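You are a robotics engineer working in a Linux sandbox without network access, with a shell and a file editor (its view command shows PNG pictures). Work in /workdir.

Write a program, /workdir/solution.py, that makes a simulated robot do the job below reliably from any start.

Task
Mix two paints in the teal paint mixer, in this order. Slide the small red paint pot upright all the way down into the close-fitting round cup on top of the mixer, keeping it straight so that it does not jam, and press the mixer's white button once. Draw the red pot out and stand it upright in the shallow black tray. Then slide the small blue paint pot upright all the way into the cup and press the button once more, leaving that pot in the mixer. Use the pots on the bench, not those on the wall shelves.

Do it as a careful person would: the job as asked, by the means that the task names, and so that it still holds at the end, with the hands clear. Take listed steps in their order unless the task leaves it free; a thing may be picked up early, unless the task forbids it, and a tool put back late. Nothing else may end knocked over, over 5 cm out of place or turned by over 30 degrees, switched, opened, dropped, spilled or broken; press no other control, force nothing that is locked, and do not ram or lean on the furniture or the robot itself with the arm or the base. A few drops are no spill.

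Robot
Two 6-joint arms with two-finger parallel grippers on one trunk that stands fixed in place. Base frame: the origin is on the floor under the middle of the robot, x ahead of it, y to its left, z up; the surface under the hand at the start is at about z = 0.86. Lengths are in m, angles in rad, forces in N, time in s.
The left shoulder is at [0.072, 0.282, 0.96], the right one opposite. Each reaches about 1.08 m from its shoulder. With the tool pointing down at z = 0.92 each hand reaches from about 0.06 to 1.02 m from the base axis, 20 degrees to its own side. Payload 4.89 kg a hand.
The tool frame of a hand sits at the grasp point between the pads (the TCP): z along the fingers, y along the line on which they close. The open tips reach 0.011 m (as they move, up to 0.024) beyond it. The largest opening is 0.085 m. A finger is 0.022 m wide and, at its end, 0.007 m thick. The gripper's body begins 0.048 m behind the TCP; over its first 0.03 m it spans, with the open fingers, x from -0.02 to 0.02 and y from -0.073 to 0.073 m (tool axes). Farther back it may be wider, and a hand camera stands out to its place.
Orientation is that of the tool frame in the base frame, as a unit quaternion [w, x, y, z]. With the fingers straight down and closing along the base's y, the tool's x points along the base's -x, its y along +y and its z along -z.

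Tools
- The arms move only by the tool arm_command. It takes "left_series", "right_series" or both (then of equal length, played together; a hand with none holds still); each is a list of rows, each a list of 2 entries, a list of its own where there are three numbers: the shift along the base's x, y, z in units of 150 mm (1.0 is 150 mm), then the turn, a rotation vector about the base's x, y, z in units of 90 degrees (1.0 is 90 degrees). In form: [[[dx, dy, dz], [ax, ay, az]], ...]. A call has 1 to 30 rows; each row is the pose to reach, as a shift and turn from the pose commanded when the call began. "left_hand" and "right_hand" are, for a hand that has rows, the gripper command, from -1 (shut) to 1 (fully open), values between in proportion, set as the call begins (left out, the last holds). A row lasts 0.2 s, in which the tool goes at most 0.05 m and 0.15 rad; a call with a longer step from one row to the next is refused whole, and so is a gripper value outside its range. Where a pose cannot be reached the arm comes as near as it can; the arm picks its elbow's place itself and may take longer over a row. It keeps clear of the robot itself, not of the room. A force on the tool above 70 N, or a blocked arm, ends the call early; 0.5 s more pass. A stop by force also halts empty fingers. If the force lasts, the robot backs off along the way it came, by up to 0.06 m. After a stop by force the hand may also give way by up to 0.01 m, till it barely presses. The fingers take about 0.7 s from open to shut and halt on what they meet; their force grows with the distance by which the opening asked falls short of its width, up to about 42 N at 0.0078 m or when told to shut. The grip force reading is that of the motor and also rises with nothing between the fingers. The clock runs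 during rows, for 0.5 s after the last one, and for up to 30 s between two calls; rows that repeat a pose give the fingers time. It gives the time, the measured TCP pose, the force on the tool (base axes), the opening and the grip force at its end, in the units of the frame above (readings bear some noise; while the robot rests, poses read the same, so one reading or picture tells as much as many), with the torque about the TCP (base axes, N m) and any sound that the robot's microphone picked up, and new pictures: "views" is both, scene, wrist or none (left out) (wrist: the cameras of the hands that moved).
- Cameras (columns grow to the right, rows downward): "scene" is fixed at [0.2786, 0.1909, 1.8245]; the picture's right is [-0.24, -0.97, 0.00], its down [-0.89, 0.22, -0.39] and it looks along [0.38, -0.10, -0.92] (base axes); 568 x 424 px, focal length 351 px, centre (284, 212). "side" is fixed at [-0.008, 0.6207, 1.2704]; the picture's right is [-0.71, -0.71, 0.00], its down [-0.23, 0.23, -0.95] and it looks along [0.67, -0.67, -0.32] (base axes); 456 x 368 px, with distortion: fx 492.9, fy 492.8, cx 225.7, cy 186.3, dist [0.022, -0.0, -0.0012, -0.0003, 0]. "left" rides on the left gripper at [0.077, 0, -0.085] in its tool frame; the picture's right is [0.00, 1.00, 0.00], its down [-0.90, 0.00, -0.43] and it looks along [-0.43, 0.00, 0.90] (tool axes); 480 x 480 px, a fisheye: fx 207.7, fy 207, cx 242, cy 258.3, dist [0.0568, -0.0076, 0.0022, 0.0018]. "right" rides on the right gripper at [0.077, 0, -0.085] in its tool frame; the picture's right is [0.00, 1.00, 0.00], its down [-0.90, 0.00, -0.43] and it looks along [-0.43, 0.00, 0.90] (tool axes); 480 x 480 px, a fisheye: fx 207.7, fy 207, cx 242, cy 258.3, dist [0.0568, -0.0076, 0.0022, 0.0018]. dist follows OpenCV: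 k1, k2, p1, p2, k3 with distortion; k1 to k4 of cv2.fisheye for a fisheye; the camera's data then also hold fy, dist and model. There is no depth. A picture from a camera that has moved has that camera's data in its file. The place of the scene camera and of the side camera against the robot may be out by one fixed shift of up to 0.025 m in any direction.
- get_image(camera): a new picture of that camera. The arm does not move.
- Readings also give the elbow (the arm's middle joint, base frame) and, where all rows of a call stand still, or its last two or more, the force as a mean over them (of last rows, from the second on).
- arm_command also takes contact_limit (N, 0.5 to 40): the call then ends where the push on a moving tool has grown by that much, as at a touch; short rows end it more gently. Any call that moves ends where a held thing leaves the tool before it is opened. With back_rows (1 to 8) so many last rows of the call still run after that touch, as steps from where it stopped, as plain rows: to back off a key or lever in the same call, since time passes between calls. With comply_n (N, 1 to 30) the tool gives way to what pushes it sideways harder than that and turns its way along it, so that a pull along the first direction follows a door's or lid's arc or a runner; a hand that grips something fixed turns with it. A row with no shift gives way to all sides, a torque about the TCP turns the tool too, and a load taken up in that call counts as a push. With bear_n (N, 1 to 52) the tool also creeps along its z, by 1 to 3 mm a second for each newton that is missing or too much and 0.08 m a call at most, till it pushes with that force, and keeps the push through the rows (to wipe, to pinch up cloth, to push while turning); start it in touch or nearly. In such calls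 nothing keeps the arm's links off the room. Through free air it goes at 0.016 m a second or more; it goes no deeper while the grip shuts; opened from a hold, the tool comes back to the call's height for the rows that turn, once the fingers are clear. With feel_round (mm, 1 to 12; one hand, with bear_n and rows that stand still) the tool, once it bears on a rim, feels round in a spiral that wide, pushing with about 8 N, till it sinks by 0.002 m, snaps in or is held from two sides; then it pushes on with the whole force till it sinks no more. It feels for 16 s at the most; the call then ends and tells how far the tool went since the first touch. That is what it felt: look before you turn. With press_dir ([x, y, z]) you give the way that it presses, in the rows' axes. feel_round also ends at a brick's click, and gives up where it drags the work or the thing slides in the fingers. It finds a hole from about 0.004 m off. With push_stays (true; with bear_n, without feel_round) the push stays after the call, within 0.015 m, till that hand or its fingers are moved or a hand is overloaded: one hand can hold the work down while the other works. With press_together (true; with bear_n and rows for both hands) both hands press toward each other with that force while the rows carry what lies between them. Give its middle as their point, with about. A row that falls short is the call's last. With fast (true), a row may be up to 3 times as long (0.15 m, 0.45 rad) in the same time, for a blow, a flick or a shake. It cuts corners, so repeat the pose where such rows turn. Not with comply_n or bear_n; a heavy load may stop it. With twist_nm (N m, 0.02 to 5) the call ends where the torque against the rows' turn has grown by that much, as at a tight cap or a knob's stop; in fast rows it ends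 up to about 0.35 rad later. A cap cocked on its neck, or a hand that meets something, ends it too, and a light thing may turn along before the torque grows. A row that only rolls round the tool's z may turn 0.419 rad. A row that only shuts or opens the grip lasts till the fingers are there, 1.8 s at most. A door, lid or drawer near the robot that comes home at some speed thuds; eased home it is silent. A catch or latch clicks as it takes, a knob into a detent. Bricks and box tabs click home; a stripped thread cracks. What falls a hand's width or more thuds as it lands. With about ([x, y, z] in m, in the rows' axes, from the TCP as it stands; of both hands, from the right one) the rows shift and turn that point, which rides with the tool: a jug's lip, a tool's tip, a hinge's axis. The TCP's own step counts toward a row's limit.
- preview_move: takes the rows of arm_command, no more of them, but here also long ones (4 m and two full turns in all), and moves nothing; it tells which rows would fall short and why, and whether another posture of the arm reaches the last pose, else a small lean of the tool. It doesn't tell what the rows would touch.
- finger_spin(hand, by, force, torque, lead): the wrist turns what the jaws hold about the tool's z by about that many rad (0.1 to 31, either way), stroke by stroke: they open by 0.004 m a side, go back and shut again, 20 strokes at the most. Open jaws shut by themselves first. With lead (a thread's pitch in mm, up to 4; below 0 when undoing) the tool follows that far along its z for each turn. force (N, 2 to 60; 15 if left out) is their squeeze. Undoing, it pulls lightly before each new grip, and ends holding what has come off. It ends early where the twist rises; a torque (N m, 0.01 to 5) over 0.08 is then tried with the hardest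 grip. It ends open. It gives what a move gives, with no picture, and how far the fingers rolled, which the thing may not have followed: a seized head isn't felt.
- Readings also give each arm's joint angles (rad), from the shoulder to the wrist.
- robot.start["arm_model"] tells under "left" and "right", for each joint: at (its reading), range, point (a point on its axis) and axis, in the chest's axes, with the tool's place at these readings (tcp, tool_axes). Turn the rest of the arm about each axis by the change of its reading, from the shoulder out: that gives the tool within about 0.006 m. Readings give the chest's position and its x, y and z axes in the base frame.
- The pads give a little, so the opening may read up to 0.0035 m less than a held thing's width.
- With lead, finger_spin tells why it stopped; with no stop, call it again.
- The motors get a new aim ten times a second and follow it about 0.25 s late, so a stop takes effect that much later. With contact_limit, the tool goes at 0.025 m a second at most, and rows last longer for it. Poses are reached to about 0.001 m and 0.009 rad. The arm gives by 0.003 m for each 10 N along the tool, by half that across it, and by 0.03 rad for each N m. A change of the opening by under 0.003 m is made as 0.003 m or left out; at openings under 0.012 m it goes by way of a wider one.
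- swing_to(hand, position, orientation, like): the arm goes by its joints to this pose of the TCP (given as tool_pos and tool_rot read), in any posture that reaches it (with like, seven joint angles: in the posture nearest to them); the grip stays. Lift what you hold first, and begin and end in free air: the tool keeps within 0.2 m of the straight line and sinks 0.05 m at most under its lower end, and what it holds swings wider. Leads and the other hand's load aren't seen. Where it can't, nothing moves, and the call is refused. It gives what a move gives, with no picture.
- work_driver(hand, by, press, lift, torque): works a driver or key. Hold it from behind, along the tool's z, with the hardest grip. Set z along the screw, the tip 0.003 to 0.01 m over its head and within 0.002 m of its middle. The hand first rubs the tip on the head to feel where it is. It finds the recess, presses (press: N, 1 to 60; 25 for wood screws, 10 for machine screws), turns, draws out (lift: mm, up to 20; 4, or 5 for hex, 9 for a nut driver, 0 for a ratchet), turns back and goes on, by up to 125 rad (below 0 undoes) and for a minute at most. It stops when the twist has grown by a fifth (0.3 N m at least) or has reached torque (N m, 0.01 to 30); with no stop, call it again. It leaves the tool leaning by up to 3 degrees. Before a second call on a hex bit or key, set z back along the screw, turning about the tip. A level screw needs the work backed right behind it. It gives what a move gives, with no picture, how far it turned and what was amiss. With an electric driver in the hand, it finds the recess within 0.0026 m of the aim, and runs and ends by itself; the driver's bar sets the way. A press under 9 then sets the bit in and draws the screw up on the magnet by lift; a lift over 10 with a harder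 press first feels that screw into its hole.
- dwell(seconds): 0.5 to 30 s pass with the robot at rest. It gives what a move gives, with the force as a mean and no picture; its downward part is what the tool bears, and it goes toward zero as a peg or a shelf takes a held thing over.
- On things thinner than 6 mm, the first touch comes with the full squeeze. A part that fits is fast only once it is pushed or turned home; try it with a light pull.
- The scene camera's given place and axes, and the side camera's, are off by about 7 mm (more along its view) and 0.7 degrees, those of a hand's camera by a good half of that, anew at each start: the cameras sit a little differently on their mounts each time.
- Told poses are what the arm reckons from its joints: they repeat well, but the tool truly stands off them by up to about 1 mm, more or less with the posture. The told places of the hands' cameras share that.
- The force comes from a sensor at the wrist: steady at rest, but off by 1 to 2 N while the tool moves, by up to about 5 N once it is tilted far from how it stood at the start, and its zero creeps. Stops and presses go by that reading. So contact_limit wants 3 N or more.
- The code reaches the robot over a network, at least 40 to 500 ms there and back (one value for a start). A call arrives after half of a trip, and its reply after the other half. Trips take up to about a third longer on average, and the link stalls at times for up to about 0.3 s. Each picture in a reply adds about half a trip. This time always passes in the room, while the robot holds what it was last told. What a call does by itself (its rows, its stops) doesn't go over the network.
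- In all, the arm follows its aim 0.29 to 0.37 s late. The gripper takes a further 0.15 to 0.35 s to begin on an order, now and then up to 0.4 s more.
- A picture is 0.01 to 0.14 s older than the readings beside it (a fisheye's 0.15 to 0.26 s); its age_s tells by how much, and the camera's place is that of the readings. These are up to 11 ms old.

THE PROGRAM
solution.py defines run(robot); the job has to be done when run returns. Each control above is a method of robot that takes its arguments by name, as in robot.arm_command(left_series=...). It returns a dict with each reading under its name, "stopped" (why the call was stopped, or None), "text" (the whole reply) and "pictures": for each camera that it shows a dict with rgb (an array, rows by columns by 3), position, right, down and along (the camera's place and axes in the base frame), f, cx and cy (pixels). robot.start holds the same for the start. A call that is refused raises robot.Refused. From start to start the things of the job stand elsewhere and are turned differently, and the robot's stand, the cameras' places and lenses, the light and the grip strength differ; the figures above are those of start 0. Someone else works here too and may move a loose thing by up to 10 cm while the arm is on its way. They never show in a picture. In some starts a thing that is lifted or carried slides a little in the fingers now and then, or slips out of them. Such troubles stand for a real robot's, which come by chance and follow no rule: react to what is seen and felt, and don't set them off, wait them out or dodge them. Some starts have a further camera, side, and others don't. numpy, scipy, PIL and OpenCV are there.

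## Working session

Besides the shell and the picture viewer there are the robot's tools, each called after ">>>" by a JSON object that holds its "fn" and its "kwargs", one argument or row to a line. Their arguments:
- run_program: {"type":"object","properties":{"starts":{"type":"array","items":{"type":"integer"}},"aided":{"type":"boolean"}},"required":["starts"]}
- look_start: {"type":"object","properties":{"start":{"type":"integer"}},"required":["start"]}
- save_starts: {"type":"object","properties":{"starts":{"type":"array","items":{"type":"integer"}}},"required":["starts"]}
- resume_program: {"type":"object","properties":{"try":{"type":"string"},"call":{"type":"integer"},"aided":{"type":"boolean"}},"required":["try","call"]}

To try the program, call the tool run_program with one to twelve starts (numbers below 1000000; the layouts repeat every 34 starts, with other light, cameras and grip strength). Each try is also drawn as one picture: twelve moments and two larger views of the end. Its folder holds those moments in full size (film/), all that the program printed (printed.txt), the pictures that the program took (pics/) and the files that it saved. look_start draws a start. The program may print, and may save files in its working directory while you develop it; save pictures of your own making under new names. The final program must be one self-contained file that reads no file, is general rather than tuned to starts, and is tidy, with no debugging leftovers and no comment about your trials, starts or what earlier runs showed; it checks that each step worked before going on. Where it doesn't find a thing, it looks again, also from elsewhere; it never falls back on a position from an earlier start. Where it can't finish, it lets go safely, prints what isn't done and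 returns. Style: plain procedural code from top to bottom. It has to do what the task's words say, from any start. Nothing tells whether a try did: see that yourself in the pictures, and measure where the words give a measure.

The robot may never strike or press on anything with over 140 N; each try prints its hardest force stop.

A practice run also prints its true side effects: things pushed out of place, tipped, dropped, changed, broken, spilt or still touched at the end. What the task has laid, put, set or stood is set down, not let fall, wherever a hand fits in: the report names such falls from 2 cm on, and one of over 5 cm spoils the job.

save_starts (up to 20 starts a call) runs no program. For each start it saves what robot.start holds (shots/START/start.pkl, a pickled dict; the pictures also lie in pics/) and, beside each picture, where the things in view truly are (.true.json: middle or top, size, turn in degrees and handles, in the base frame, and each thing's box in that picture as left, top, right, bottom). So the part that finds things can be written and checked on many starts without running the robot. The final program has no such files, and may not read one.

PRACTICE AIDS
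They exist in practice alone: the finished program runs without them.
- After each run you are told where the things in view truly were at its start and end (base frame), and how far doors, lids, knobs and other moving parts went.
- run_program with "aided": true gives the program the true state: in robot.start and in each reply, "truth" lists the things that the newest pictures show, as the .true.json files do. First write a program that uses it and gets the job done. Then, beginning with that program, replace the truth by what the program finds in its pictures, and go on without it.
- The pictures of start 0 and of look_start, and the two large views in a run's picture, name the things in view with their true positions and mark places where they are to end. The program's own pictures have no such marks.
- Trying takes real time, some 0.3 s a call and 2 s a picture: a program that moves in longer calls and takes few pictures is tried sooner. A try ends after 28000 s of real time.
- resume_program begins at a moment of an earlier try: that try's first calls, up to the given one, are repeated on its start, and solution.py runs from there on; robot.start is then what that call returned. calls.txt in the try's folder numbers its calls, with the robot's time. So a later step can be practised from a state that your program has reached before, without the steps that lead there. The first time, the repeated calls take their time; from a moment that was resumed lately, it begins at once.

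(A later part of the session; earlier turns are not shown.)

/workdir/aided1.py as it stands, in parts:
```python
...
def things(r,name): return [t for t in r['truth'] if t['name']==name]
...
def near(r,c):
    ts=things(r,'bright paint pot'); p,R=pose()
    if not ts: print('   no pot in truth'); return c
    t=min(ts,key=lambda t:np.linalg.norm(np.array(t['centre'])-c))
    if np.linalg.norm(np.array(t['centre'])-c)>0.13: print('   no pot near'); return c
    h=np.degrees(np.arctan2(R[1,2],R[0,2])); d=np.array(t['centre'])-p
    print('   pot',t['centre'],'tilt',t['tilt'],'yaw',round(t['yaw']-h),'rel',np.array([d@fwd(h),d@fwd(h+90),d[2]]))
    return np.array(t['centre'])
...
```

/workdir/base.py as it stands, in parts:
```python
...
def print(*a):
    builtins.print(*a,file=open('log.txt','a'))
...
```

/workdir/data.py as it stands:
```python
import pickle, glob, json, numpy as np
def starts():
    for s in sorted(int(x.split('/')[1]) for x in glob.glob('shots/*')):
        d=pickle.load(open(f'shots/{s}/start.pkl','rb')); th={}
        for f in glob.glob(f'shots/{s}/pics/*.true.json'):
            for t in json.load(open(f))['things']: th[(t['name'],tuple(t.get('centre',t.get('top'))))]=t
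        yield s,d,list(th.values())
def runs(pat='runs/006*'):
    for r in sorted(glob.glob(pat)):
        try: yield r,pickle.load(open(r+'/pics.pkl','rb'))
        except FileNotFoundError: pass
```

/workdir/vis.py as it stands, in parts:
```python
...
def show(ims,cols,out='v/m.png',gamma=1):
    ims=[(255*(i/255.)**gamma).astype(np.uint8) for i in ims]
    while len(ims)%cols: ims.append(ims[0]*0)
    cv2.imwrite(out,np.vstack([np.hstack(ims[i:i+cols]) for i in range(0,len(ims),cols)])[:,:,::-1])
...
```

```bash
cd /workdir && cat > main.py <<'E'
"""Mix the red and then the blue paint pot in the teal mixer, with the left arm.

The hand works leaning forward with its camera on top, so that the camera looks straight down on
what the fingers hold. Lengths are in metres and the hand's pitch and heading in degrees.
"""
import itertools
from types import SimpleNamespace

import cv2
import numpy as np
from scipy.optimize import least_squares
from scipy.spatial.transform import Rotation

# Sizes of the things.
BENCH = 0.86
POT_HEIGHT, POT_WIDTH, SPOT_RADIUS = 0.046, 0.032, 0.011
CUP_FLOOR, CUP_DISC_RADIUS, BUTTON_TOP = BENCH + 0.066, 0.0295, BENCH + 0.066
TRAY_FLOOR, TRAY_RIM, TRAY_HALF = BENCH + 0.004, BENCH + 0.018, 0.071

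# Sizes of the left arm.
SHOULDER = np.array([0.06, 0.42, 0.96])
UPPER_ARM, FOREARM, WRIST_SIDE, WRIST_LINK, HAND = 0.425, 0.392, 0.127, 0.1, 0.242

# How the work is done.
UP = np.array([0.0, 0.0, 1.0])
CARRY = BENCH + 0.16
OPEN, SHUT = 0.15, -1.0
WORK_MIDDLE, WORK_HALF = (0.7, 0.05), (0.45, 0.5)
LOOKOUTS = [(0.42, 0.0, 1.13), (0.48, 0.2, 1.11), (0.33, 0.3, 1.13), (0.32, -0.2, 1.13)]
LOOKOUT_PITCH = 30
TRIES = 5


class Unfinished(Exception):
    """A step could not be done."""


# ---------------------------------------------------------------- the arm

def ahead(heading):
    return np.array([np.cos(np.radians(heading)), np.sin(np.radians(heading)), 0.0])


def tool_axes(pitch, heading):
    """Tool axes (columns) with the fingers leaning forward by pitch and the camera on top."""
    sin, cos = np.sin(np.radians(pitch)), np.cos(np.radians(pitch))
    x, z = cos * ahead(heading) + sin * UP, sin * ahead(heading) - cos * UP
    return np.column_stack([x, np.cross(z, x), z])


def tool_pose(job):
    axes = Rotation.from_quat(np.roll(job.reading['left_tool_rot'], -1)).as_matrix()
    return np.array(job.reading['left_tool_pos']), axes


def arm_bearing(position, pitch, heading):
    """Heading of the upright plane in which the upper arm and the forearm lie."""
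    x, y, _ = position - HAND * tool_axes(pitch, heading)[:, 2] - SHOULDER
    return np.degrees(np.arctan2(y, x) + np.arcsin(min(1.0, WRIST_SIDE / np.hypot(x, y))))


def leading_heading(position, pitch, lead):
    """The heading that lies `lead` to the left of the arm; the wrist's roll needs some lead."""
    heading = 0.0
    for _ in range(30):
        heading = (heading + arm_bearing(position, pitch, heading) + lead) / 2
    return heading


def easy_heading(position, pitch):
    return max(0.0, leading_heading(position, pitch, 25))


def elbow_bend(position, pitch, heading):
    """The elbow's bend (rad) at this pose; 0 where it is out of reach."""
    fingers = tool_axes(pitch, heading)[:, 2]
    side = ahead(arm_bearing(position, pitch, heading) + 90)
    link = np.cross(fingers, side)
    reach = position - HAND * fingers + WRIST_SIDE * side - WRIST_LINK * link / np.linalg.norm(link) - SHOULDER
    return np.arccos(np.clip((reach @ reach - UPPER_ARM ** 2 - FOREARM ** 2) / (2 * UPPER_ARM * FOREARM), -1, 1))


def command(job, rows, **options):
    """Play rows of (shift, rotation vector), let the arm settle, and tell whether they all ran."""
    series = [[list(shift / 0.15), list(turn / (np.pi / 2))] for shift, turn in rows + rows[-1:]]
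    job.reading = job.robot.arm_command(left_series=series, **options)
    return not job.reading['stopped']


def move(job, goal, heading, pitch=None, step=0.035, **options):
    """Move the TCP along a straight line; the heading follows the arm on the way."""
    pitch = job.pitch if pitch is None else pitch
    start, axes = tool_pose(job)
    pitch0, heading0 = np.degrees([np.arccos(-axes[2, 2]), np.arctan2(axes[1, 2], axes[0, 2])])
    lead0 = heading0 - arm_bearing(start, pitch0, heading0)
    lead = heading - arm_bearing(goal, pitch, heading)
    needed = max(np.linalg.norm(goal - start) / step, abs(heading - heading0) / 4, abs(pitch - pitch0) / 4)
    rows = []
    for part in np.linspace(0, 1, min(int(needed) + 2, 30))[1:]:
        position, lean = start + part * (goal - start), pitch0 + part * (pitch - pitch0)
        target = tool_axes(lean, leading_heading(position, lean, lead0 + part * (lead - lead0)))
        rows.append((position - start, Rotation.from_matrix(target @ axes.T).as_rotvec()))
    return command(job, rows, **options) and np.linalg.norm(tool_pose(job)[0] - goal) < 0.01


def rise(job, height=CARRY):
    """Go straight up to this height, where the hand is below it."""
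    climb = height - tool_pose(job)[0][2]
    if climb > 0.002:
        parts = np.linspace(0, 1, int(climb / 0.025) + 2)[1:]
        command(job, [(part * climb * UP, np.zeros(3)) for part in parts])


def set_fingers(job, opening):
    command(job, [(np.zeros(3), np.zeros(3))] * 6, left_hand=opening)


def holding(job):
    return abs(job.reading['left_finger_gap'] - POT_WIDTH) < 0.005


# ---------------------------------------------------------------- pictures

def look(job, camera='left'):
    """A new picture, balanced so that the light grey bench reads 1 in all colours."""
    picture = dict(job.robot.get_image(camera=camera)['pictures'][camera], on_hand=camera == 'left')
    rgb = picture['rgb'].astype(np.float32)
    grey = (rgb.min(2) > 0.62 * rgb.max(2)) & (rgb.max(2) > 40)
    light = grey & (rgb.max(2) >= np.median(rgb.max(2)[grey]))
    picture['image'] = rgb / np.median(rgb[light], axis=0)
    if picture['on_hand']:
        picture['position'] = picture['position'] + tool_pose(job)[1] @ job.camera_shift
    return picture


def project(picture, points):
    """Pixel columns and rows of points in the base frame."""
    rays = points - picture['position']
    x, y, z = (rays @ picture[axis] for axis in ('right', 'down', 'along'))
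    k = picture.get('dist')
    if picture.get('model') == 'fisheye':
        off_axis = np.hypot(x, y) + 1e-12
        angle = np.arctan2(off_axis, z)
        scale = angle * np.polyval([k[3], k[2], k[1], k[0], 1], angle ** 2) / off_axis
    else:
        scale = 1 / z
        if k is not None:
            scale = scale * np.polyval([k[4], k[1], k[0], 1], (x * x + y * y) / (z * z))
    columns = picture['cx'] - 0.5 + picture['f'] * x * scale
    rows = picture['cy'] - 0.5 + picture.get('fy', picture['f']) * y * scale
    return columns.astype(np.float32), rows.astype(np.float32)


def sample(picture, points):
    return cv2.remap(picture['image'], *project(picture, points), cv2.INTER_LINEAR)


def plan_view(picture, middle, height, half, cell):
    """The picture laid onto a level plane, and the base-frame point of each of its cells."""
    xs, ys = (m + np.arange(-h, h + cell / 2, cell) for m, h in zip(middle, np.broadcast_to(half, 2)))
    points = np.stack(np.broadcast_arrays(xs[:, None], ys, height), -1)
    return sample(picture, points), points


def band_mean(image, inner, outer, cell):
    """Mean of the image over the ring between two radii, round each cell."""
    steps = np.arange(-int(outer / cell), int(outer / cell) + 1) * cell
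    radii = np.hypot(steps[:, None], steps)
    kernel = ((radii >= inner) & (radii <= outer)).astype(np.float32)
    return cv2.filter2D(image, -1, kernel / kernel.sum(), borderType=cv2.BORDER_REPLICATE)


def tint(image, colour):
    """How purely each pixel has this colour, from 0 to 1."""
    r, g, b = np.moveaxis(image, -1, 0)
    if colour == 'red':
        excess = r - np.maximum(g, b) - 1.5 * np.abs(g - b)
    elif colour == 'blue':
        excess = b - g - 2.5 * np.maximum(r - g, 0) - 2 * np.maximum(2 * g - r - b, 0)
    else:
        excess = np.minimum(g, b) - r - 0.5 * np.abs(g - b)
    return np.clip(excess / (image.max(-1) + 0.08) / 0.3, 0, 1)


def peaks(score, points, least):
    """The best few separate points whose score is over `least`, best first."""
    score, found = score.copy(), []
    while score.max() > least and len(found) < 3:
        found.append(points[np.unravel_index(score.argmax(), score.shape)])
        score[np.linalg.norm(points - found[-1], axis=2) < 0.04] = 0
    return found


def fit_circle(picture, middle, radius, weights, band):
    """Fit a level circle where the weighted colours fall outward: middle, radius, share that fits."""
    ways = np.array([ahead(angle) for angle in range(0, 360, 5)])
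    middle = middle.copy()
    for reach in (band, 0.6 * band, 0.6 * band):
        radii = radius + np.linspace(-reach, reach, 41)
        profiles = sample(picture, middle + ways[:, None] * radii[:, None]) @ np.float32(weights)
        fall = np.maximum(-np.diff(cv2.GaussianBlur(profiles, (7, 1), 0), axis=1), 0)
        weight = np.maximum(fall - 0.5 * fall.max(1, keepdims=True), 0) + 1e-9
        edge = weight @ ((radii[1:] + radii[:-1]) / 2) / weight.sum(1)
        strong = fall.max(1) >= 0.3 * np.percentile(fall.max(1), 75)
        rim = ways[strong, :2] * edge[strong, None]
        fit = least_squares(lambda c: np.linalg.norm(rim - c[:2], axis=1) - c[2], [0, 0, radius],
                            loss='cauchy', f_scale=0.0003)
        middle[:2] += fit.x[:2]
        radius = fit.x[2]
    return middle, radius, np.sum(np.abs(fit.fun) < 0.0007) / len(ways)


def camera_shift(job, pictures):
    """How far the hand camera sits off its told place (tool axes), by the open pads' dark outline."""
    position, axes = tool_pose(job)
    lightest = dict(pictures[-1], image=np.max([p['image'].mean(2) for p in pictures], 0))
    parts = np.linspace(0.1, 0.9, 6)
    outline = np.array([[0.011, 0.0425 + 0.007 * s, 0.009] for s in parts]
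                       + [[0.011 - 0.022 * s, 0.0425, 0.009] for s in parts]
                       + [[-0.011, 0.0425, 0.009 - 0.035 * s] for s in parts])
    outward = np.array([[0, 0, 1]] * 6 + [[0, -1, 0]] * 12)
    outline, outward = (np.vstack([a, a * [1, -1, 1]]) for a in (outline, outward))
    shift, steps = np.zeros(3), np.array(list(itertools.product(range(-6, 7), repeat=3)))
    for step, span in ((0.002, 0.002), (0.0006, 0.001), (0.0002, 0.001)):
        shifts = shift + step * steps
        outside, inside = (sample(lightest, position + (outline + side * outward - shifts[:, None]) @ axes.T)
                           for side in (span, -span))
        shift = shifts[(outside - inside).mean(1).argmax()]
    return shift


# ---------------------------------------------------------------- finding the things

def cup_guesses(picture, middle=WORK_MIDDLE, half=WORK_HALF):
    """Places where a disc the size of the cup's has the mixer's teal all round it."""
    cell = 0.002
    image, points = plan_view(picture, middle, CUP_FLOOR, half, cell)
    teal = tint(image, 'teal')
    return peaks(band_mean(teal, 0.035, 0.045, cell) - band_mean(teal, 0, 0.028, cell), points, 0.5)


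def find_cup(picture, near):
    """The exact middle of the cup's floor, seen from straight above, or None."""
    for guess in cup_guesses(picture, near, 0.07):
        middle, radius, share = fit_circle(picture, guess, CUP_DISC_RADIUS, (1, -0.5, -0.5), 0.005)
        if share > 0.4 and abs(radius - CUP_DISC_RADIUS) < 0.002:
            return middle
    return None


def find_button(picture, cup):
    """The middle of the small white patch on the mixer's teal top, or None."""
    cell = 0.001
    image, points = plan_view(picture, cup, BUTTON_TOP, 0.13, cell)
    white = np.clip(image.min(2), 0, 0.8) / 0.8
    score = band_mean(white, 0, 0.009, cell) * band_mean(tint(image, 'teal'), 0.014, 0.019, cell) ** 2
    return next(iter(peaks(score, points, 0.25)), None)


def lid_guesses(picture, colour, middle=WORK_MIDDLE, half=WORK_HALF, height=BENCH + POT_HEIGHT):
    """Places where a spot of this colour has a black ring round it, as on a pot's lid."""
    cell, channel = 0.001, 0 if colour == 'red' else 2
    image, points = plan_view(picture, middle, height, half, cell)
    spot = band_mean(image, 0, 0.008, cell)
    ring = np.sort([np.min([np.roll(image[..., channel], np.rint(radius / cell * ahead(angle)[:2]).astype(int), (0, 1))
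                            for radius in (0.0125, 0.014, 0.0155)], 0) for angle in range(0, 360, 30)], 0)
    dark = np.clip(1 - (ring[-2] + ring[6] + 0.1) / (2 * spot[..., channel] + 0.1), 0, 1)
    return peaks(cv2.GaussianBlur(tint(spot, colour) * dark, (0, 0), 1), points, 0.25)


def find_lid(picture, colour, near, half):
    """The middle of an upright pot's lid, its height taken from the spot's size, or None."""
    for guess in lid_guesses(picture, colour, near, half + 0.02, near[2]):
        weights = (1, 0, 0) if colour == 'red' else (0, 0, 1)
        middle, radius, share = fit_circle(picture, guess, SPOT_RADIUS, weights, 0.003)
        lid = picture['position'] + (middle - picture['position']) * SPOT_RADIUS / radius
        if share > 0.7 and abs(lid[2] - near[2]) < 0.025:
            return lid
    return None


def tray_guesses(picture, middle=WORK_MIDDLE, half=WORK_HALF):
    """Places where a dark square the size of the tray has light bench round it."""
    cell = 0.002
    image, points = plan_view(picture, middle, TRAY_RIM, half, cell)
    columns, rows = project(picture, points)
    seen = image.max(2) > 0
    if picture['on_hand']:
        below = rows - picture['cy']
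        seen &= (below < 0) | (np.abs(columns - picture['cx']) > 70 + 1.2 * below)
    light, seen = np.float32(np.clip(image.max(2), 0, 0.8) / 0.8 * seen), np.float32(seen)
    x, y = np.mgrid[-60:61, -60:61] * cell
    score = np.zeros_like(light)
    for angle in np.radians(np.arange(0, 90, 10)):
        outside = np.maximum(abs(x * np.cos(angle) + y * np.sin(angle)), abs(y * np.cos(angle) - x * np.sin(angle))) - TRAY_HALF
        sides = []
        for band in (abs(outside - 0.009) < 0.007, abs(outside + 0.009) < 0.007):
            kernel = np.float32(band / band.sum())
            total, share = (cv2.filter2D(a, -1, kernel, borderType=cv2.BORDER_CONSTANT) for a in (light, seen))
            sides.append((total / (share + 1e-3), share))
        (outer, outer_share), (inner, inner_share) = sides
        score = np.maximum(score, (outer - inner) * (np.minimum(outer_share, inner_share) > 0.35))
    return peaks(score, points, 0.5)
E
cat > ev.py <<'E'
import main as M, numpy as np, sys, time
from types import SimpleNamespace as NS
from data import *
np.set_printoptions(precision=1,suppress=True,linewidth=200)
def mk(p,shift=np.zeros(3),cam=None):
    cam=cam or p['cam']
    job=NS(robot=NS(get_image=lambda camera:{'pictures':{camera:p}}),camera_shift=shift,reading={'left_tool_pos':p.get('pos',[0,0,0]),'left_tool_rot':p.get('rot',[1,0,0,0])})
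    return job,M.look(job,cam)
SC=[]
_p=M.peaks
def peaks(score,points,least):
    f=_p(score,points,least*0.5); SC[:]=[round(float(score[np.linalg.norm(points-x,axis=2)<1e-6][0]),2) for x in f]
    return [x for x,s in zip(f,SC) if s>least]
M.peaks=peaks
def err(g,t): return None if g is None or len(g)==0 else ((np.array(g).reshape(-1,3)[0]-t)*1000)
def top(T,n):
    l=[np.array(t.get('top',t.get('centre'))) for t in T if t['name']==n]; return l[0] if l else np.full(3,np.nan)
if __name__=='__main__':
  for s,d,T in starts():
    job,pic=mk(d['pictures']['scene'],cam='scene')
    g=M.cup_guesses(pic); a=list(SC); t=M.tray_guesses(pic)
    print(s,'cup',err(g,top(T,'paint mixer cup')),a,'tray',err(t,top(T,'badge tray inside')),SC)
E
python ev.py
```

```text
0 cup [-13.   6.  -0.] [0.97, 0.32, 0.28] tray [-22.  10.  15.] [0.86, 0.36, 0.35]
1 cup [19. 14. -0.] [0.99, 0.3, 0.28] tray [19. 12. 15.] [0.68, 0.49, 0.41]
2 cup [13.  0. -0.] [0.99, 0.28, 0.27] tray [14.  3. 15.] [0.63, 0.5, 0.5]
3 cup [ 3. 12. -0.] [0.99, 0.27, 0.26] tray [ 4. 10. 15.] [0.58, 0.55, 0.39]
4 cup [ 21. -18.  -0.] [0.99, 0.29, 0.27] tray [ 24. -20.  15.] [0.74, 0.58, 0.33]
5 cup [  3. -18.  -0.] [1.0, 0.27, 0.26] tray [  2. -16.  15.] [0.6, 0.46, 0.39]
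6 cup [-11. -10.  -0.] [0.97, 0.29, 0.29] tray [-13. -10.  15.] [0.71, 0.42, 0.41]
7 cup [-9.  0. -0.] [0.98, 0.32, 0.3] tray [-6.  1. 15.] [0.67, 0.57, 0.5]
8 cup [-3.  2. -0.] [0.99, 0.26, 0.26] tray [-1.  2. 15.] [0.53, 0.34, 0.32]
9 cup [19. 18. -0.] [0.99, 0.3, 0.29] tray [16. 12. 15.] [0.66, 0.55, 0.55]
10 cup [  1. -20.  -0.] [0.99, 0.27, 0.27] tray [ -2. -23.  15.] [0.64, 0.56, 0.49]
11 cup [ 5.  6. -0.] [0.99, 0.31, 0.3] tray [ 6.  5. 15.] [0.75, 0.38, 0.37]
12 cup [ 5. 12. -0.] [0.97, 0.27, 0.27] tray [10. 13. 15.] [0.6, 0.46, 0.45]
13 cup [ 5. 20. -0.] [0.98, 0.28, 0.27] tray [ 6. 18. 15.] [0.7, 0.39, 0.39]
14 cup [-7.  6. -0.] [0.99, 0.26, 0.26] tray [390. 684.  15.] [0.68, 0.65, 0.43]
15 cup [11. -2. -0.] [1.0, 0.34, 0.27] tray [11. -6. 15.] [0.59, 0.59, 0.52]
16 cup [ -1. -18.  -0.] [0.99, 0.27, 0.27] tray [-268. -156.   15.] [0.6, 0.59, 0.49]
17 cup [ -3. -18.  -0.] [0.99, 0.3, 0.3] tray [ -4. -22.  15.] [0.72, 0.52, 0.42]
18 cup [ 1. -8. -0.] [0.99, 0.26, 0.26] tray [ 0. -8. 15.] [0.63, 0.62, 0.57]
19 cup [23.  6. -0.] [0.97, 0.32, 0.3] tray [22.  9. 15.] [0.67, 0.46, 0.42]
20 cup [ 5. 18. -0.] [0.98, 0.32, 0.31] tray [ 6. 16. 15.] [0.86, 0.48, 0.39]
21 cup [ 9.  2. -0.] [0.99, 0.32, 0.28] tray [12.  8. 15.] [0.66, 0.48, 0.47]
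22 cup [-7. 16. -0.] [0.99, 0.31, 0.27] tray [-10.   9.  15.] [0.57, 0.44, 0.41]
23 cup [  5. -12.  -0.] [0.99, 0.27, 0.26] tray [  0. -13.  15.] [0.55, 0.55, 0.53]
24 cup [23. 16. -0.] [0.99, 0.28, 0.27] tray [25. 14. 15.] [0.68, 0.49, 0.38]
25 cup [11. 16. -0.] [0.99, 0.29, 0.29] tray [16.  8. 15.] [0.68, 0.57, 0.43]
26 cup [17.  2. -0.] [0.99, 0.27, 0.26] tray [18.  6. 15.] [0.63, 0.55, 0.51]
27 cup [-13.   6.  -0.] [0.99, 0.26, 0.26] tray [-14.   4.  15.] [0.62, 0.53, 0.44]
28 cup [ -5. -24.  -0.] [0.98, 0.37, 0.32] tray [ -9. -24.  15.] [0.83, 0.53, 0.43]
29 cup [11. 14. -0.] [0.99, 0.27, 0.26] tray [14. 12. 15.] [0.67, 0.52, 0.45]
30 cup [ 9.  4. -0.] [0.99, 0.26, 0.26] tray [18.  7. 15.] [0.69, 0.38, 0.37]
31 cup [ 7. 10. -0.] [0.99, 0.3, 0.28] tray [ 8.  6. 15.] [0.67, 0.48, 0.41]
32 cup [-23.   8.  -0.] [1.0, 0.31, 0.26] tray [-24.   2.  15.] [0.56, 0.5, 0.41]
33 cup [ 3.  0. -0.] [0.99, 0.27, 0.26] tray [486. 708.  15.] [0.64, 0.6, 0.54]
```

```bash
cd /workdir && python - <<'E'
s=open('main.py').read()
i=s.index('def tray_guesses')
s=s[:i]+'''def tray_guesses(picture, middle=WORK_MIDDLE, half=WORK_HALF):
    """Places where a dark square the size of the tray has light bench beside each side in view."""
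    cell = 0.003
    image, points = plan_view(picture, middle, TRAY_RIM, half, cell)
    seen = image.max(2) > 0
    if picture['on_hand']:
        columns, rows = project(picture, points)
        below = rows - picture['cy']
        seen &= (below < 0) | (np.abs(columns - picture['cx']) > 70 + 1.2 * below)
    layers = np.float32(np.dstack([np.clip(image.max(2) / 0.8, 0, 1) * seen, seen]))
    offsets = np.moveaxis(np.mgrid[-36:37, -36:37], 0, -1) * cell
    contrast = []
    for angle in range(0, 360, 10):
        outside, along = offsets @ ahead(angle)[:2] - TRAY_HALF, offsets @ ahead(angle + 90)[:2]
        means = []
        for distance in (0.007, -0.007):
            kernel = np.float32((abs(outside - distance) < 0.005) & (abs(along) < 0.055))
            total, share = cv2.split(cv2.filter2D(layers, -1, kernel / kernel.sum(), borderType=cv2.BORDER_CONSTANT))
            means.append(np.where(share > 0.15, total / (share + 1e-6), np.nan))
        contrast.append(means[0] - means[1])
    sides = np.sort(np.reshape(contrast, (4, 9) + seen.shape), axis=0)
    return peaks(np.nan_to_num((2 * sides[0] + sides[1] + sides[2]) / 4).max(0), points, 0.35)
'''
open('main.py','w').write(s)
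E
time python ev.py | cut -d']' -f3- ; cat > ev2.py <<'E'
from ev import *
for r,P in runs(sys.argv[1]):
    T=[t for p in P for t in p['truth']]; cup=top(T,'paint mixer cup'); tray=top(T,'badge tray inside'); btn=cup+[-.07,.03,0]
    L=[mk(p) for p in P if p['cam']=='left' and p['gap']>0.083]
    sh=M.camera_shift(L[-1][0],[l[1] for l in L]); print(r,sh*1000)
    for p in P:
        if p['cam']!='left': continue
        job,pic=mk(p,sh)
        if p['tag']=='gate': print('  gate cup',err(M.cup_guesses(pic,cup,0.08),cup),SC,'btn',err(M.find_button(pic,cup),btn),SC)
        if p['tag']=='cup': print('  cup',err(M.find_cup(pic,cup+.01),cup),SC)
        if p['tag']=='survey': print('  survey tray',err(M.tray_guesses(pic),tray),SC,'cup',err(M.cup_guesses(pic),cup),SC)
        if p['tag'] in('tray','overtray','intray'): print('  ',p['tag'],err(M.tray_guesses(pic,tray,0.22),tray),SC)
E
python ev2.py 'runs/006*'
```

```text
 tray [-21.  10.  15.] [0.83, 0.25, 0.24]
 tray [22. 15. 15.] [0.51, 0.41, 0.4]
 tray [18.  5. 15.] [0.51, 0.34, 0.33]
 tray [ 5. 10. 15.] [0.47, 0.4, 0.28]
 tray [ 28. -19.  15.] [0.61, 0.29, 0.29]
 tray [  6. -15.  15.] [0.45, 0.33, 0.32]
 tray [-12. -11.  15.] [0.65, 0.33, 0.24]
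 tray [-6.  3. 15.] [0.61, 0.34, 0.29]
 tray [ 0.  1. 15.] [0.45, 0.2, 0.19]
 tray [19. 12. 15.] [0.52, 0.4, 0.32]
 tray [  2. -21.  15.] [0.5, 0.35, 0.34]
 tray [ 6.  6. 15.] [0.66, 0.25, 0.23]
 tray [15. 14. 15.] [0.53, 0.35, 0.34]
 tray [ 9. 19. 15.] [0.55, 0.34, 0.3]
 tray [-3.  8. 15.] [0.48, 0.35, 0.32]
 tray [14. -6. 15.] [0.47, 0.41, 0.39]
 tray [  3. -19.  15.] [0.49, 0.45, 0.35]
 tray [ -1. -22.  15.] [0.66, 0.38, 0.29]
 tray [-227.  207.   15.] [0.47, 0.38, 0.34]
 tray [26.  9. 15.] [0.64, 0.4, 0.27]
 tray [ 8. 18. 15.] [0.81, 0.34, 0.29]
 tray [14.  9. 15.] [0.62, 0.37, 0.36]
 tray [-6.  8. 15.] [0.41, 0.33, 0.3]
 tray [-214.  -75.   15.] [0.4, 0.4, 0.38]
 tray [28. 14. 15.] [0.5, 0.36, 0.31]
 tray [16.  9. 15.] [0.62, 0.39, 0.29]
 tray [20.  8. 15.] [0.49, 0.41, 0.36]
 tray [-12.   1.  15.] [0.48, 0.33, 0.31]
 tray [ -8. -26.  15.] [0.84, 0.35, 0.28]
 tray [16. 11. 15.] [0.51, 0.3, 0.27]
 tray [18.  7. 15.] [0.55, 0.23, 0.2]
 tray [11.  7. 15.] [0.59, 0.34, 0.29]
 tray None [0.35, 0.35, 0.31]
 tray [ 7.  0. 15.] [0.48, 0.41, 0.38]
runs/006_start11 [ 0.4 -1.6 -4.4]
  survey tray [ 3.  3. 15.] [0.8, 0.29, 0.28] cup [ 3.  0. -0.] [0.8, 0.29, 0.28]
  survey tray [ 3.  9. 15.] [0.79, 0.32, 0.27] cup [ 7. -2. -0.] [0.79, 0.32, 0.27]
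  gate cup [ 4.  0. -0.] [0.92, 0.43, 0.2] btn [ 1. -1. -0.] [0.92, 0.43, 0.2]
  cup [ 1.3  0.2 -0. ] [1.0, 0.27, 0.26]
   tray [ 2. -1. 15.] [0.88, 0.42, 0.36]
   overtray [ 8.  5. 15.] [0.67, 0.21, 0.19]
   intray None [0.24]
runs/006_start14 [ 4.4  3.8 -1.8]
  survey tray [ 0.  8. 15.] [0.8, 0.36, 0.31] cup [ 1.  2. -0.] [0.8, 0.36, 0.31]
  survey tray [ 0. 14. 15.] [0.77, 0.28, 0.27] cup [-1.  4. -0.] [0.77, 0.28, 0.27]
  gate cup [ 2.  0. -0.] [0.94, 0.49, 0.4] btn [-1.  0. -0.] [0.94, 0.49, 0.4]
  cup [ 0.8  0.6 -0. ] [1.0, 0.26, 0.26]
   tray [ 2.  2. 15.] [0.9, 0.3]
   overtray None [0.23]
   intray None []
runs/006_start15 [-0.4  3.4 -7.4]
  survey tray [ 2.  3. 15.] [0.8, 0.29, 0.28] cup [ 3. -2. -0.] [0.8, 0.29, 0.28]
  survey tray [ 5.  9. 15.] [0.81, 0.31, 0.26] cup [ 5. -2. -0.] [0.81, 0.31, 0.26]
  gate cup [ 6. -2. -0.] [0.91, 0.4, 0.19] btn [ 2. -1. -0.] [0.91, 0.4, 0.19]
  cup [ 1.1 -1.4 -0. ] [1.0, 0.26, 0.26]
   tray [ 2.  2. 15.] [0.85, 0.43]
   overtray [ 5.  5. 15.] [0.69, 0.24, 0.23]
   intray None [0.26]
runs/006_start16 [ 2.  -3.   5.4]
  survey tray [ 3. -1. 15.] [0.8, 0.29, 0.27] cup [ 1.  0. -0.] [0.8, 0.29, 0.27]
  survey tray [ 6.  2. 15.] [0.8, 0.3, 0.26] cup [ 7. -2. -0.] [0.8, 0.3, 0.26]
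  gate cup [ 2.  0. -0.] [0.87, 0.4, 0.17] btn [ 0.  0. -0.] [0.87, 0.4, 0.17]
  cup [ 0.7 -0.8 -0. ] [1.0, 0.27, 0.26]
   tray [ 2. -1. 15.] [0.88, 0.45]
   overtray [ 5.  8. 15.] [0.72, 0.22]
   intray None [0.23]
runs/006_start17 [ 4.   5.6 -2.8]
  survey tray [ 5.  8. 15.] [0.81, 0.29, 0.28] cup [ 1.  2. -0.] [0.81, 0.29, 0.28]
  survey tray [ 5. 14. 15.] [0.8, 0.34, 0.27] cup [-1.  2. -0.] [0.8, 0.34, 0.27]
  gate cup [ 4.  0. -0.] [0.9, 0.42, 0.2] btn [ 1.  2. -0.] [0.9, 0.42, 0.2]
  cup [ 0.4  0.1 -0. ] [1.0, 0.27, 0.26]
   tray [ 2.  2. 15.] [0.87, 0.43]
   overtray [ 8.  8. 15.] [0.67, 0.21]
   intray None [0.22]
runs/006_start22 [ 4.   1.2 -2.8]
  survey tray [ 0.  8. 15.] [0.79, 0.28, 0.28] cup [-9.  2. -0.] [0.79, 0.28, 0.28]
  survey tray [ 3. 14. 15.] [0.77, 0.33, 0.27] cup [-7.  6. -0.] [0.77, 0.33, 0.27]
  gate cup [ 0.  0. -0.] [0.92, 0.42, 0.19] btn [-1.  0. -0.] [0.92, 0.42, 0.19]
  cup [ 1.1  0.1 -0. ] [1.0, 0.26, 0.26]
   tray [ 2.  2. 15.] [0.85, 0.43]
   overtray [ 8.  8. 15.] [0.65, 0.2]
   intray None [0.24]
real	0m25.889s
user	0m25.838s
sys	0m0.268s
```

```bash
cd /workdir && python - <<'E'
from ev import *
from vis import show
import cv2
ims=[]
for r,P in runs('runs/006_start1[456]'):
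    for tag in('overtray','survey'):
        p=[p for p in P if p['tag']==tag][0]; im=p['rgb'].copy()
        for s in(1,-1):
            cv2.line(im,(int(p['cx']+s*70),int(p['cy'])),(int(p['cx']+s*(70+1.2*150)),int(p['cy']+150)),(255,255,0),1)
            cv2.line(im,(int(p['cx']+s*45),int(p['cy'])),(int(p['cx']+s*(45+.7*200)),int(p['cy']+200)),(0,255,0),1)
        ims.append(im)
    T=[t for p in P for t in p['truth']]; tray=top(T,'badge tray inside')
    for p in P:
        if p['tag']=='survey': print(err(M.tray_guesses(mk(p)[1]),tray),SC)
show(ims[0::2]+ims[1::2],3,gamma=.6)
E
```

```text
[-3. 14. 15.] [0.82, 0.26, 0.23]
[-6. 23. 15.] [0.73, 0.22, 0.22]
[ 5.  9. 15.] [0.8, 0.36, 0.28]
[ 5. 18. 15.] [0.72, 0.31, 0.3]
[ 0. -4. 15.] [0.79, 0.41, 0.25]
[ 3. -4. 15.] [0.7, 0.26, 0.25]
```

View /workdir/v/m.png

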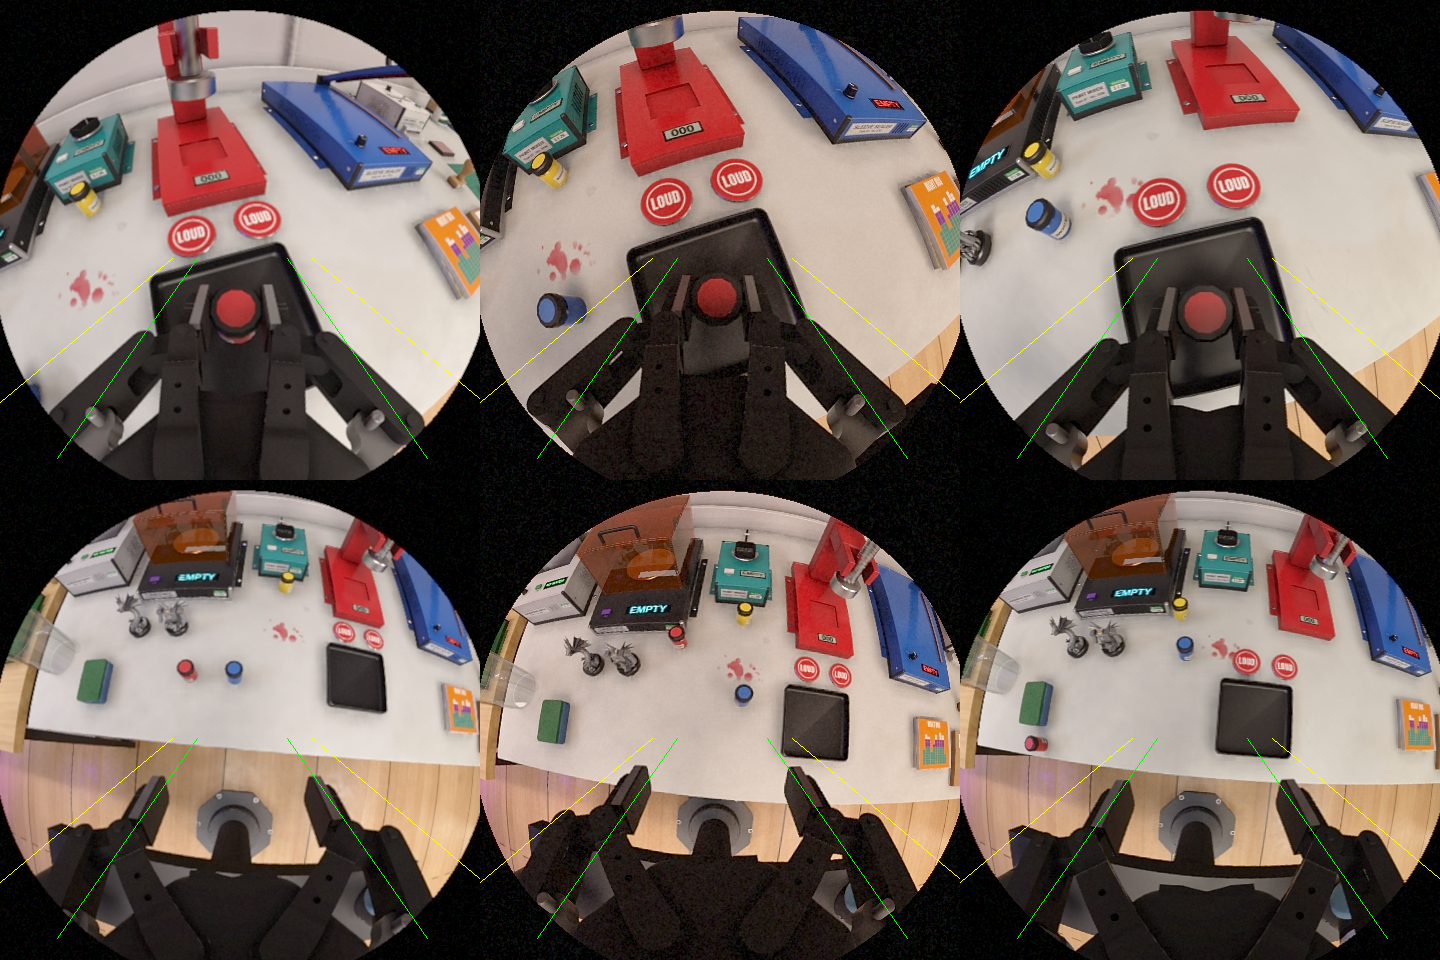

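```bash
cd /workdir && python - <<'E'
s=open('main.py').read()
s=s.replace('''        below = rows - picture['cy']
        seen &= (below < 0) | (np.abs(columns - picture['cx']) > 70 + 1.2 * below)
''','''        aside, below = abs(columns - picture['cx']), rows - picture['cy']
        clear_of_hand = below < np.where(aside > 55, 55, 0)
        seen &= clear_of_hand & (np.hypot(aside, below) < 235)
''')
s=s.replace("points, 0.35)\n","points, 0.45)\n")
s+='''

def go_to_lookout(job, place):
    rise(job)
    if job.cup is not None and tool_pose(job)[0][0] > gate(job)[0] + 0.01:
        move(job, gate(job), job.cup_heading)
    pitch = job.pitch if holding(job) else LOOKOUT_PITCH
    move(job, np.array(place), easy_heading(np.array(place), pitch), pitch)


def search(job, guesses):
    """Look over the bench from one place after another, and yield each likely place of a thing."""
    for place in LOOKOUTS:
        go_to_lookout(job, place)
        yield from guesses(look(job))[:2] or guesses(look(job, 'scene'))[:1]


# ---------------------------------------------------------------- the steps

def get_ready(job):
    """Move the right arm aside, turn the left hand's camera to the top and calibrate it."""
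    aside = np.array([0.33, -0.55, 1.25]) - job.reading['right_tool_pos']
    job.robot.arm_command(right_series=[[list(part * aside / 0.15), [0, 0, 0]] for part in np.linspace(0, 1, 16)[1:]])
    orientation = np.roll(Rotation.from_matrix(tool_axes(LOOKOUT_PITCH, 5)).as_quat(), 1)
    job.reading = job.robot.swing_to(hand='left', position=list(LOOKOUTS[0]), orientation=list(orientation),
                                     like=[0.5, 0, 0, 2.0, 2.9, 2.0, -2.8])
    set_fingers(job, 1.0)
    pictures = [look(job)]
    for place in ((0.56, 0.03, 1.08), (0.54, 0.12, 1.08), LOOKOUTS[1]):
        go_to_lookout(job, place)
        pictures.append(look(job))
    job.camera_shift = camera_shift(job, pictures)


def gate(job):
    """The free place in front of the mixer, by which the hand comes to it and leaves it."""
    return job.cup + [-0.2, 0, 0.1]


def grip_point(lid, heading):
    return lid - 0.007 * ahead(heading) - 0.002 * UP


def at_height(point, height):
    return np.array([point[0], point[1], height])


def locate_mixer(job):
    """Find the cup and the button, and choose the hand's pitch and heading for work there."""
    for guess in search(job, cup_guesses):
        for job.pitch in range(38, 60, 4):
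            job.cup_heading = max(-4.0, leading_heading(guess, job.pitch, 14))
            if elbow_bend(guess + 0.085 * UP, job.pitch, job.cup_heading) > 0.3:
                break
        job.cup = guess
        move(job, gate(job), job.cup_heading, left_hand=1.0)
        picture = look(job)
        nearer = cup_guesses(picture, guess, 0.1)
        job.button = find_button(picture, nearer[0]) if nearer else None
        if job.button is None:
            continue
        move(job, at_height(grip_point(nearer[0], job.cup_heading), CUP_FLOOR + 0.075), job.cup_heading)
        cup = find_cup(look(job), nearer[0])
        move(job, gate(job), job.cup_heading)
        if cup is not None:
            job.cup = cup
            return
    raise Unfinished('the mixer was not found')


def grasp(job, colour, lid, heading):
    """Come down round an upright pot, looking again at each stage, and lift it.

    Returns where the lid was last seen, or None where it was lost from sight.
    """
    height = lid[2]
    for clearance in (0.04, 0):
        gentle = {} if clearance else {'contact_limit': 8}
        arrived = move(job, grip_point(lid, heading) + clearance * UP, heading, left_hand=OPEN, **gentle)
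        seen = find_lid(look(job), colour, lid, 0.12)
        if seen is None or not arrived or np.linalg.norm((seen - lid)[:2]) > (0.012 if clearance else 0.005):
            rise(job)
            return seen
        lid = at_height(seen, height)
    set_fingers(job, SHUT)
    if not holding(job):
        set_fingers(job, OPEN)
    rise(job)
    return lid


def pick_from_bench(job, colour):
    """Find the pot of this colour on the bench and take it."""
    for guess in search(job, lambda picture: lid_guesses(picture, colour)):
        for _ in range(TRIES):
            heading = easy_heading(guess, job.pitch)
            move(job, at_height(guess - 0.06 * ahead(heading), CARRY), heading, left_hand=OPEN)
            lid = find_lid(look(job), colour, guess, 0.13)
            if lid is not None:
                lid = grasp(job, colour, at_height(lid, guess[2]), heading)
            if holding(job):
                job.free_place = at_height(lid, BENCH)
                return
            if lid is None:
                break
            guess = at_height(lid, guess[2])
    raise Unfinished(f'the {colour} pot was not found upright on the bench')


def held_lid(job, colour):
    """Where the held pot's lid is, from the TCP, or None where the hand holds no upright pot."""
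    position = tool_pose(job)[0]
    lid = find_lid(look(job), colour, position, 0.025) if holding(job) else None
    return None if lid is None else lid - position


def lower(job, colour, floor, heading):
    """Lower the held pot onto this point of a floor; tell whether it came to rest right on it."""
    for clearance in (0.03, -0.008):
        offset = held_lid(job, colour)
        if offset is None:
            return False
        gentle = {} if clearance > 0 else {'contact_limit': 6, 'step': 0.003}
        move(job, floor + (POT_HEIGHT + clearance) * UP - offset, heading, **gentle)
    offset = held_lid(job, colour)
    return offset is not None and tool_pose(job)[0][2] + offset[2] < floor[2] + POT_HEIGHT + 0.005


def let_go(job):
    set_fingers(job, OPEN)
    rise(job)


def lid_in_cup(job, colour):
    """The lid of the pot that stands all the way down in the cup, seen from above, or None."""
    seat = job.cup + POT_HEIGHT * UP
    move(job, grip_point(seat, job.cup_heading) + 0.04 * UP, job.cup_heading, left_hand=OPEN)
    lid = find_lid(look(job), colour, seat, 0.02)
    return at_height(lid, seat[2]) if lid is not None and np.linalg.norm(lid - seat) < 0.008 else None


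def load_mixer(job, colour):
    """Bring the pot from the bench and slide it down into the cup."""
    for _ in range(TRIES):
        if not holding(job):
            pick_from_bench(job, colour)
        if not (move(job, gate(job), job.cup_heading) and holding(job)):
            continue
        move(job, at_height(grip_point(job.cup, job.cup_heading), CARRY - 0.01), job.cup_heading)
        if lower(job, colour, job.cup, job.cup_heading) or not holding(job):
            let_go(job)
            if lid_in_cup(job, colour) is not None:
                return
        rise(job)
    raise Unfinished(f'the {colour} pot did not go down into the cup')


def display_view(job):
    """The mixer's top beside the button, where its display is."""
    image, points = plan_view(look(job), job.button, BUTTON_TOP - 0.005, 0.06, 0.001)
    return cv2.GaussianBlur(image.mean(2), (0, 0), 1) * (np.linalg.norm(points - job.cup, axis=2) > 0.055)


def mix(job):
    """Press the button once, and keep it down until the display has stopped counting."""
    axes = tool_axes(job.pitch, job.cup_heading)
    touch = job.button - 0.024 * axes[:, 2] + 0.011 * axes[:, 0]
    move(job, touch + 0.06 * UP, job.cup_heading, left_hand=SHUT)
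    move(job, touch + 0.004 * UP, job.cup_heading)
    idle_force, clicked = job.reading['left_contact_force'][2], False
    for _ in range(16):
        command(job, [(-0.002 * UP, np.zeros(3))])
        if clicked or job.reading['left_contact_force'][2] - idle_force > 45:
            break
        clicked = 'click' in job.reading['text']
    changes, view = [], display_view(job)
    while len(changes) < 20 and (len(changes) < 4 or any(changes[-2:])):
        job.reading = job.robot.dwell(seconds=1.0)
        earlier, view = view, display_view(job)
        changes.append(abs(view - earlier).max() > 0.08)
    rise(job)
    job.reading = job.robot.dwell(seconds=2.0)
    if not (clicked or any(changes)):
        raise Unfinished('the mixer did not start')


def locate_tray(job, guess):
    """Stand off above this place and return the middle of the tray's floor, or None."""
    heading = easy_heading(guess, job.pitch)
    move(job, at_height(guess - 0.1 * ahead(heading), CARRY), heading)
    return next((at_height(tray, TRAY_FLOOR) for tray in tray_guesses(look(job), guess, 0.24)), None)


def search_tray(job):
    for guess in search(job, tray_guesses):
        tray = locate_tray(job, guess)
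        if tray is not None:
            return tray
    raise Unfinished('the tray was not found')


def unload_mixer(job, colour, tray):
    """Draw the pot out of the cup and stand it in the tray."""
    for _ in range(TRIES):
        lid = lid_in_cup(job, colour)
        if lid is None:
            break
        grasp(job, colour, lid, job.cup_heading)
        if holding(job):
            break
    move(job, gate(job), job.cup_heading)
    for _ in range(TRIES):
        if not holding(job):
            pick_from_bench(job, colour)
        tray = locate_tray(job, tray)
        if tray is None:
            tray = search_tray(job)
        heading = easy_heading(tray, job.pitch)
        move(job, at_height(grip_point(tray, heading), TRAY_FLOOR + 0.09), heading)
        still_there = any(np.linalg.norm((place - tray)[:2]) < 0.025 for place in tray_guesses(look(job), tray, 0.12))
        if still_there and lower(job, colour, tray, heading) or not holding(job):
            let_go(job)
            found = locate_tray(job, tray)
            lid = None if found is None else find_lid(look(job), colour, found + POT_HEIGHT * UP, 0.06)
            if lid is not None and np.linalg.norm((lid - found)[:2]) < 0.055:
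                return
        rise(job)
    raise Unfinished(f'the {colour} pot could not be stood in the tray')


def withdraw(job):
    """Put down what the hand may still hold, and take the hand clear of the things."""
    if holding(job) and job.free_place is not None:
        go_to_lookout(job, at_height(job.free_place, CARRY))
        heading = easy_heading(job.free_place, job.pitch)
        move(job, grip_point(job.free_place + (POT_HEIGHT - 0.015) * UP, heading), heading, step=0.005, contact_limit=6)
        let_go(job)
    go_to_lookout(job, LOOKOUTS[1])


def run(robot):
    job = SimpleNamespace(robot=robot, reading=robot.start, camera_shift=np.zeros(3), pitch=LOOKOUT_PITCH,
                          cup=None, cup_heading=0.0, button=None, free_place=None)
    undone = ['red pot into the cup', 'mix the red paint', 'red pot into the tray',
              'blue pot into the cup', 'mix the blue paint']
    try:
        get_ready(job)
        tray = search_tray(job)
        locate_mixer(job)
        for colour in ('red', 'blue'):
            load_mixer(job, colour)
            undone.pop(0)
            mix(job)
            undone.pop(0)
            if colour == 'red':
                unload_mixer(job, colour, tray)
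                undone.pop(0)
    except (Unfinished, robot.Refused) as reason:
        print(f'Stopped: {reason}. Not done: {", ".join(undone)}.')
    try:
        withdraw(job)
    except robot.Refused as reason:
        print(f'The hand could not be withdrawn: {reason}')
'''
open('main.py','w').write(s)
open('tail.py','w').write('''

# ---- development harness
import pickle as _pk, functools as _ft
np.set_printoptions(precision=4, suppress=True, linewidth=200)
_P=[]; _D=[0]; _N=[0]
def _log(*a):
    with open('log.txt','a') as f: print(' '*_D[0],*a,file=f)
def _fmt(v):
    if isinstance(v,(SimpleNamespace,dict)) or callable(v): return '.'
    if isinstance(v,float): return '%.3f'%v
    return str(v)
def _wrap(name):
    f=globals()[name]
    def g(*a,**k):
        quiet=name in _LEAF
        if not quiet: _log(name,*[_fmt(x) for x in a[1:]]); _D[0]+=1
        try: r=f(*a,**k)
        finally:
            if not quiet: _D[0]-=1
        if quiet or r is not None: _log('->',name,*[_fmt(x) for x in a[1:3]] if quiet and name!='camera_shift' else [],'=',_fmt(r))
        return r
    globals()[name]=g
_LEAF='camera_shift cup_guesses find_cup find_button find_lid tray_guesses'.split()
for _n in _LEAF+[n for n in 'locate_mixer grasp pick_from_bench held_lid lower lid_in_cup load_mixer mix locate_tray unload_mixer withdraw stand_up put_on_bench'.split() if n in globals()]: _wrap(_n)
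class _Robot:
    def __init__(s,r): s.r=r; s.start=r.start; s.Refused=r.Refused; s.last=r.start
    def __getattr__(s,n):
        def g(**k):
            _N[0]+=1
            r=getattr(s.r,n)(**k)
            if n=='get_image':
                c=k['camera']; l=s.last
                _P.append(dict(r['pictures'][c],cam=c,pos=l['left_tool_pos'],rot=l['left_tool_rot'],truth=r.get('truth'),gap=l['left_finger_gap'],t=l['time_s'],call=_N[0],tag=str(len(_P))))
                tr=[(t['centre'],round(t['tilt'])) for t in r.get('truth') or [] if t['name']=='bright paint pot' and np.linalg.norm(np.array(t['centre'])-l['left_tool_pos'])<0.2 and t['yaw']!=0]
                _log('#%d pic %d'%(_N[0],len(_P)-1),c,*tr)
            elif 'left_tool_pos' in r:
                s.last=r; heard=[l for l in r['text'].split('\\n') if 'heard' in l]
                _log('#%d'%_N[0],n[:5],'t',r['time_s'],r['left_tool_pos'],'F',r['left_contact_force'],'gap',r['left_finger_gap'],*heard,(r['stopped'] or '')[:90])
            return r
        return g
_run=run
def run(robot):
    try: _run(_Robot(robot))
    finally: _pk.dump(_P,open('pics.pkl','wb'))
''')
open('build.sh','w').write('cat main.py tail.py > solution.py\n')
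E
sh build.sh; python -c "import solution"
```

```text
(no output)
```

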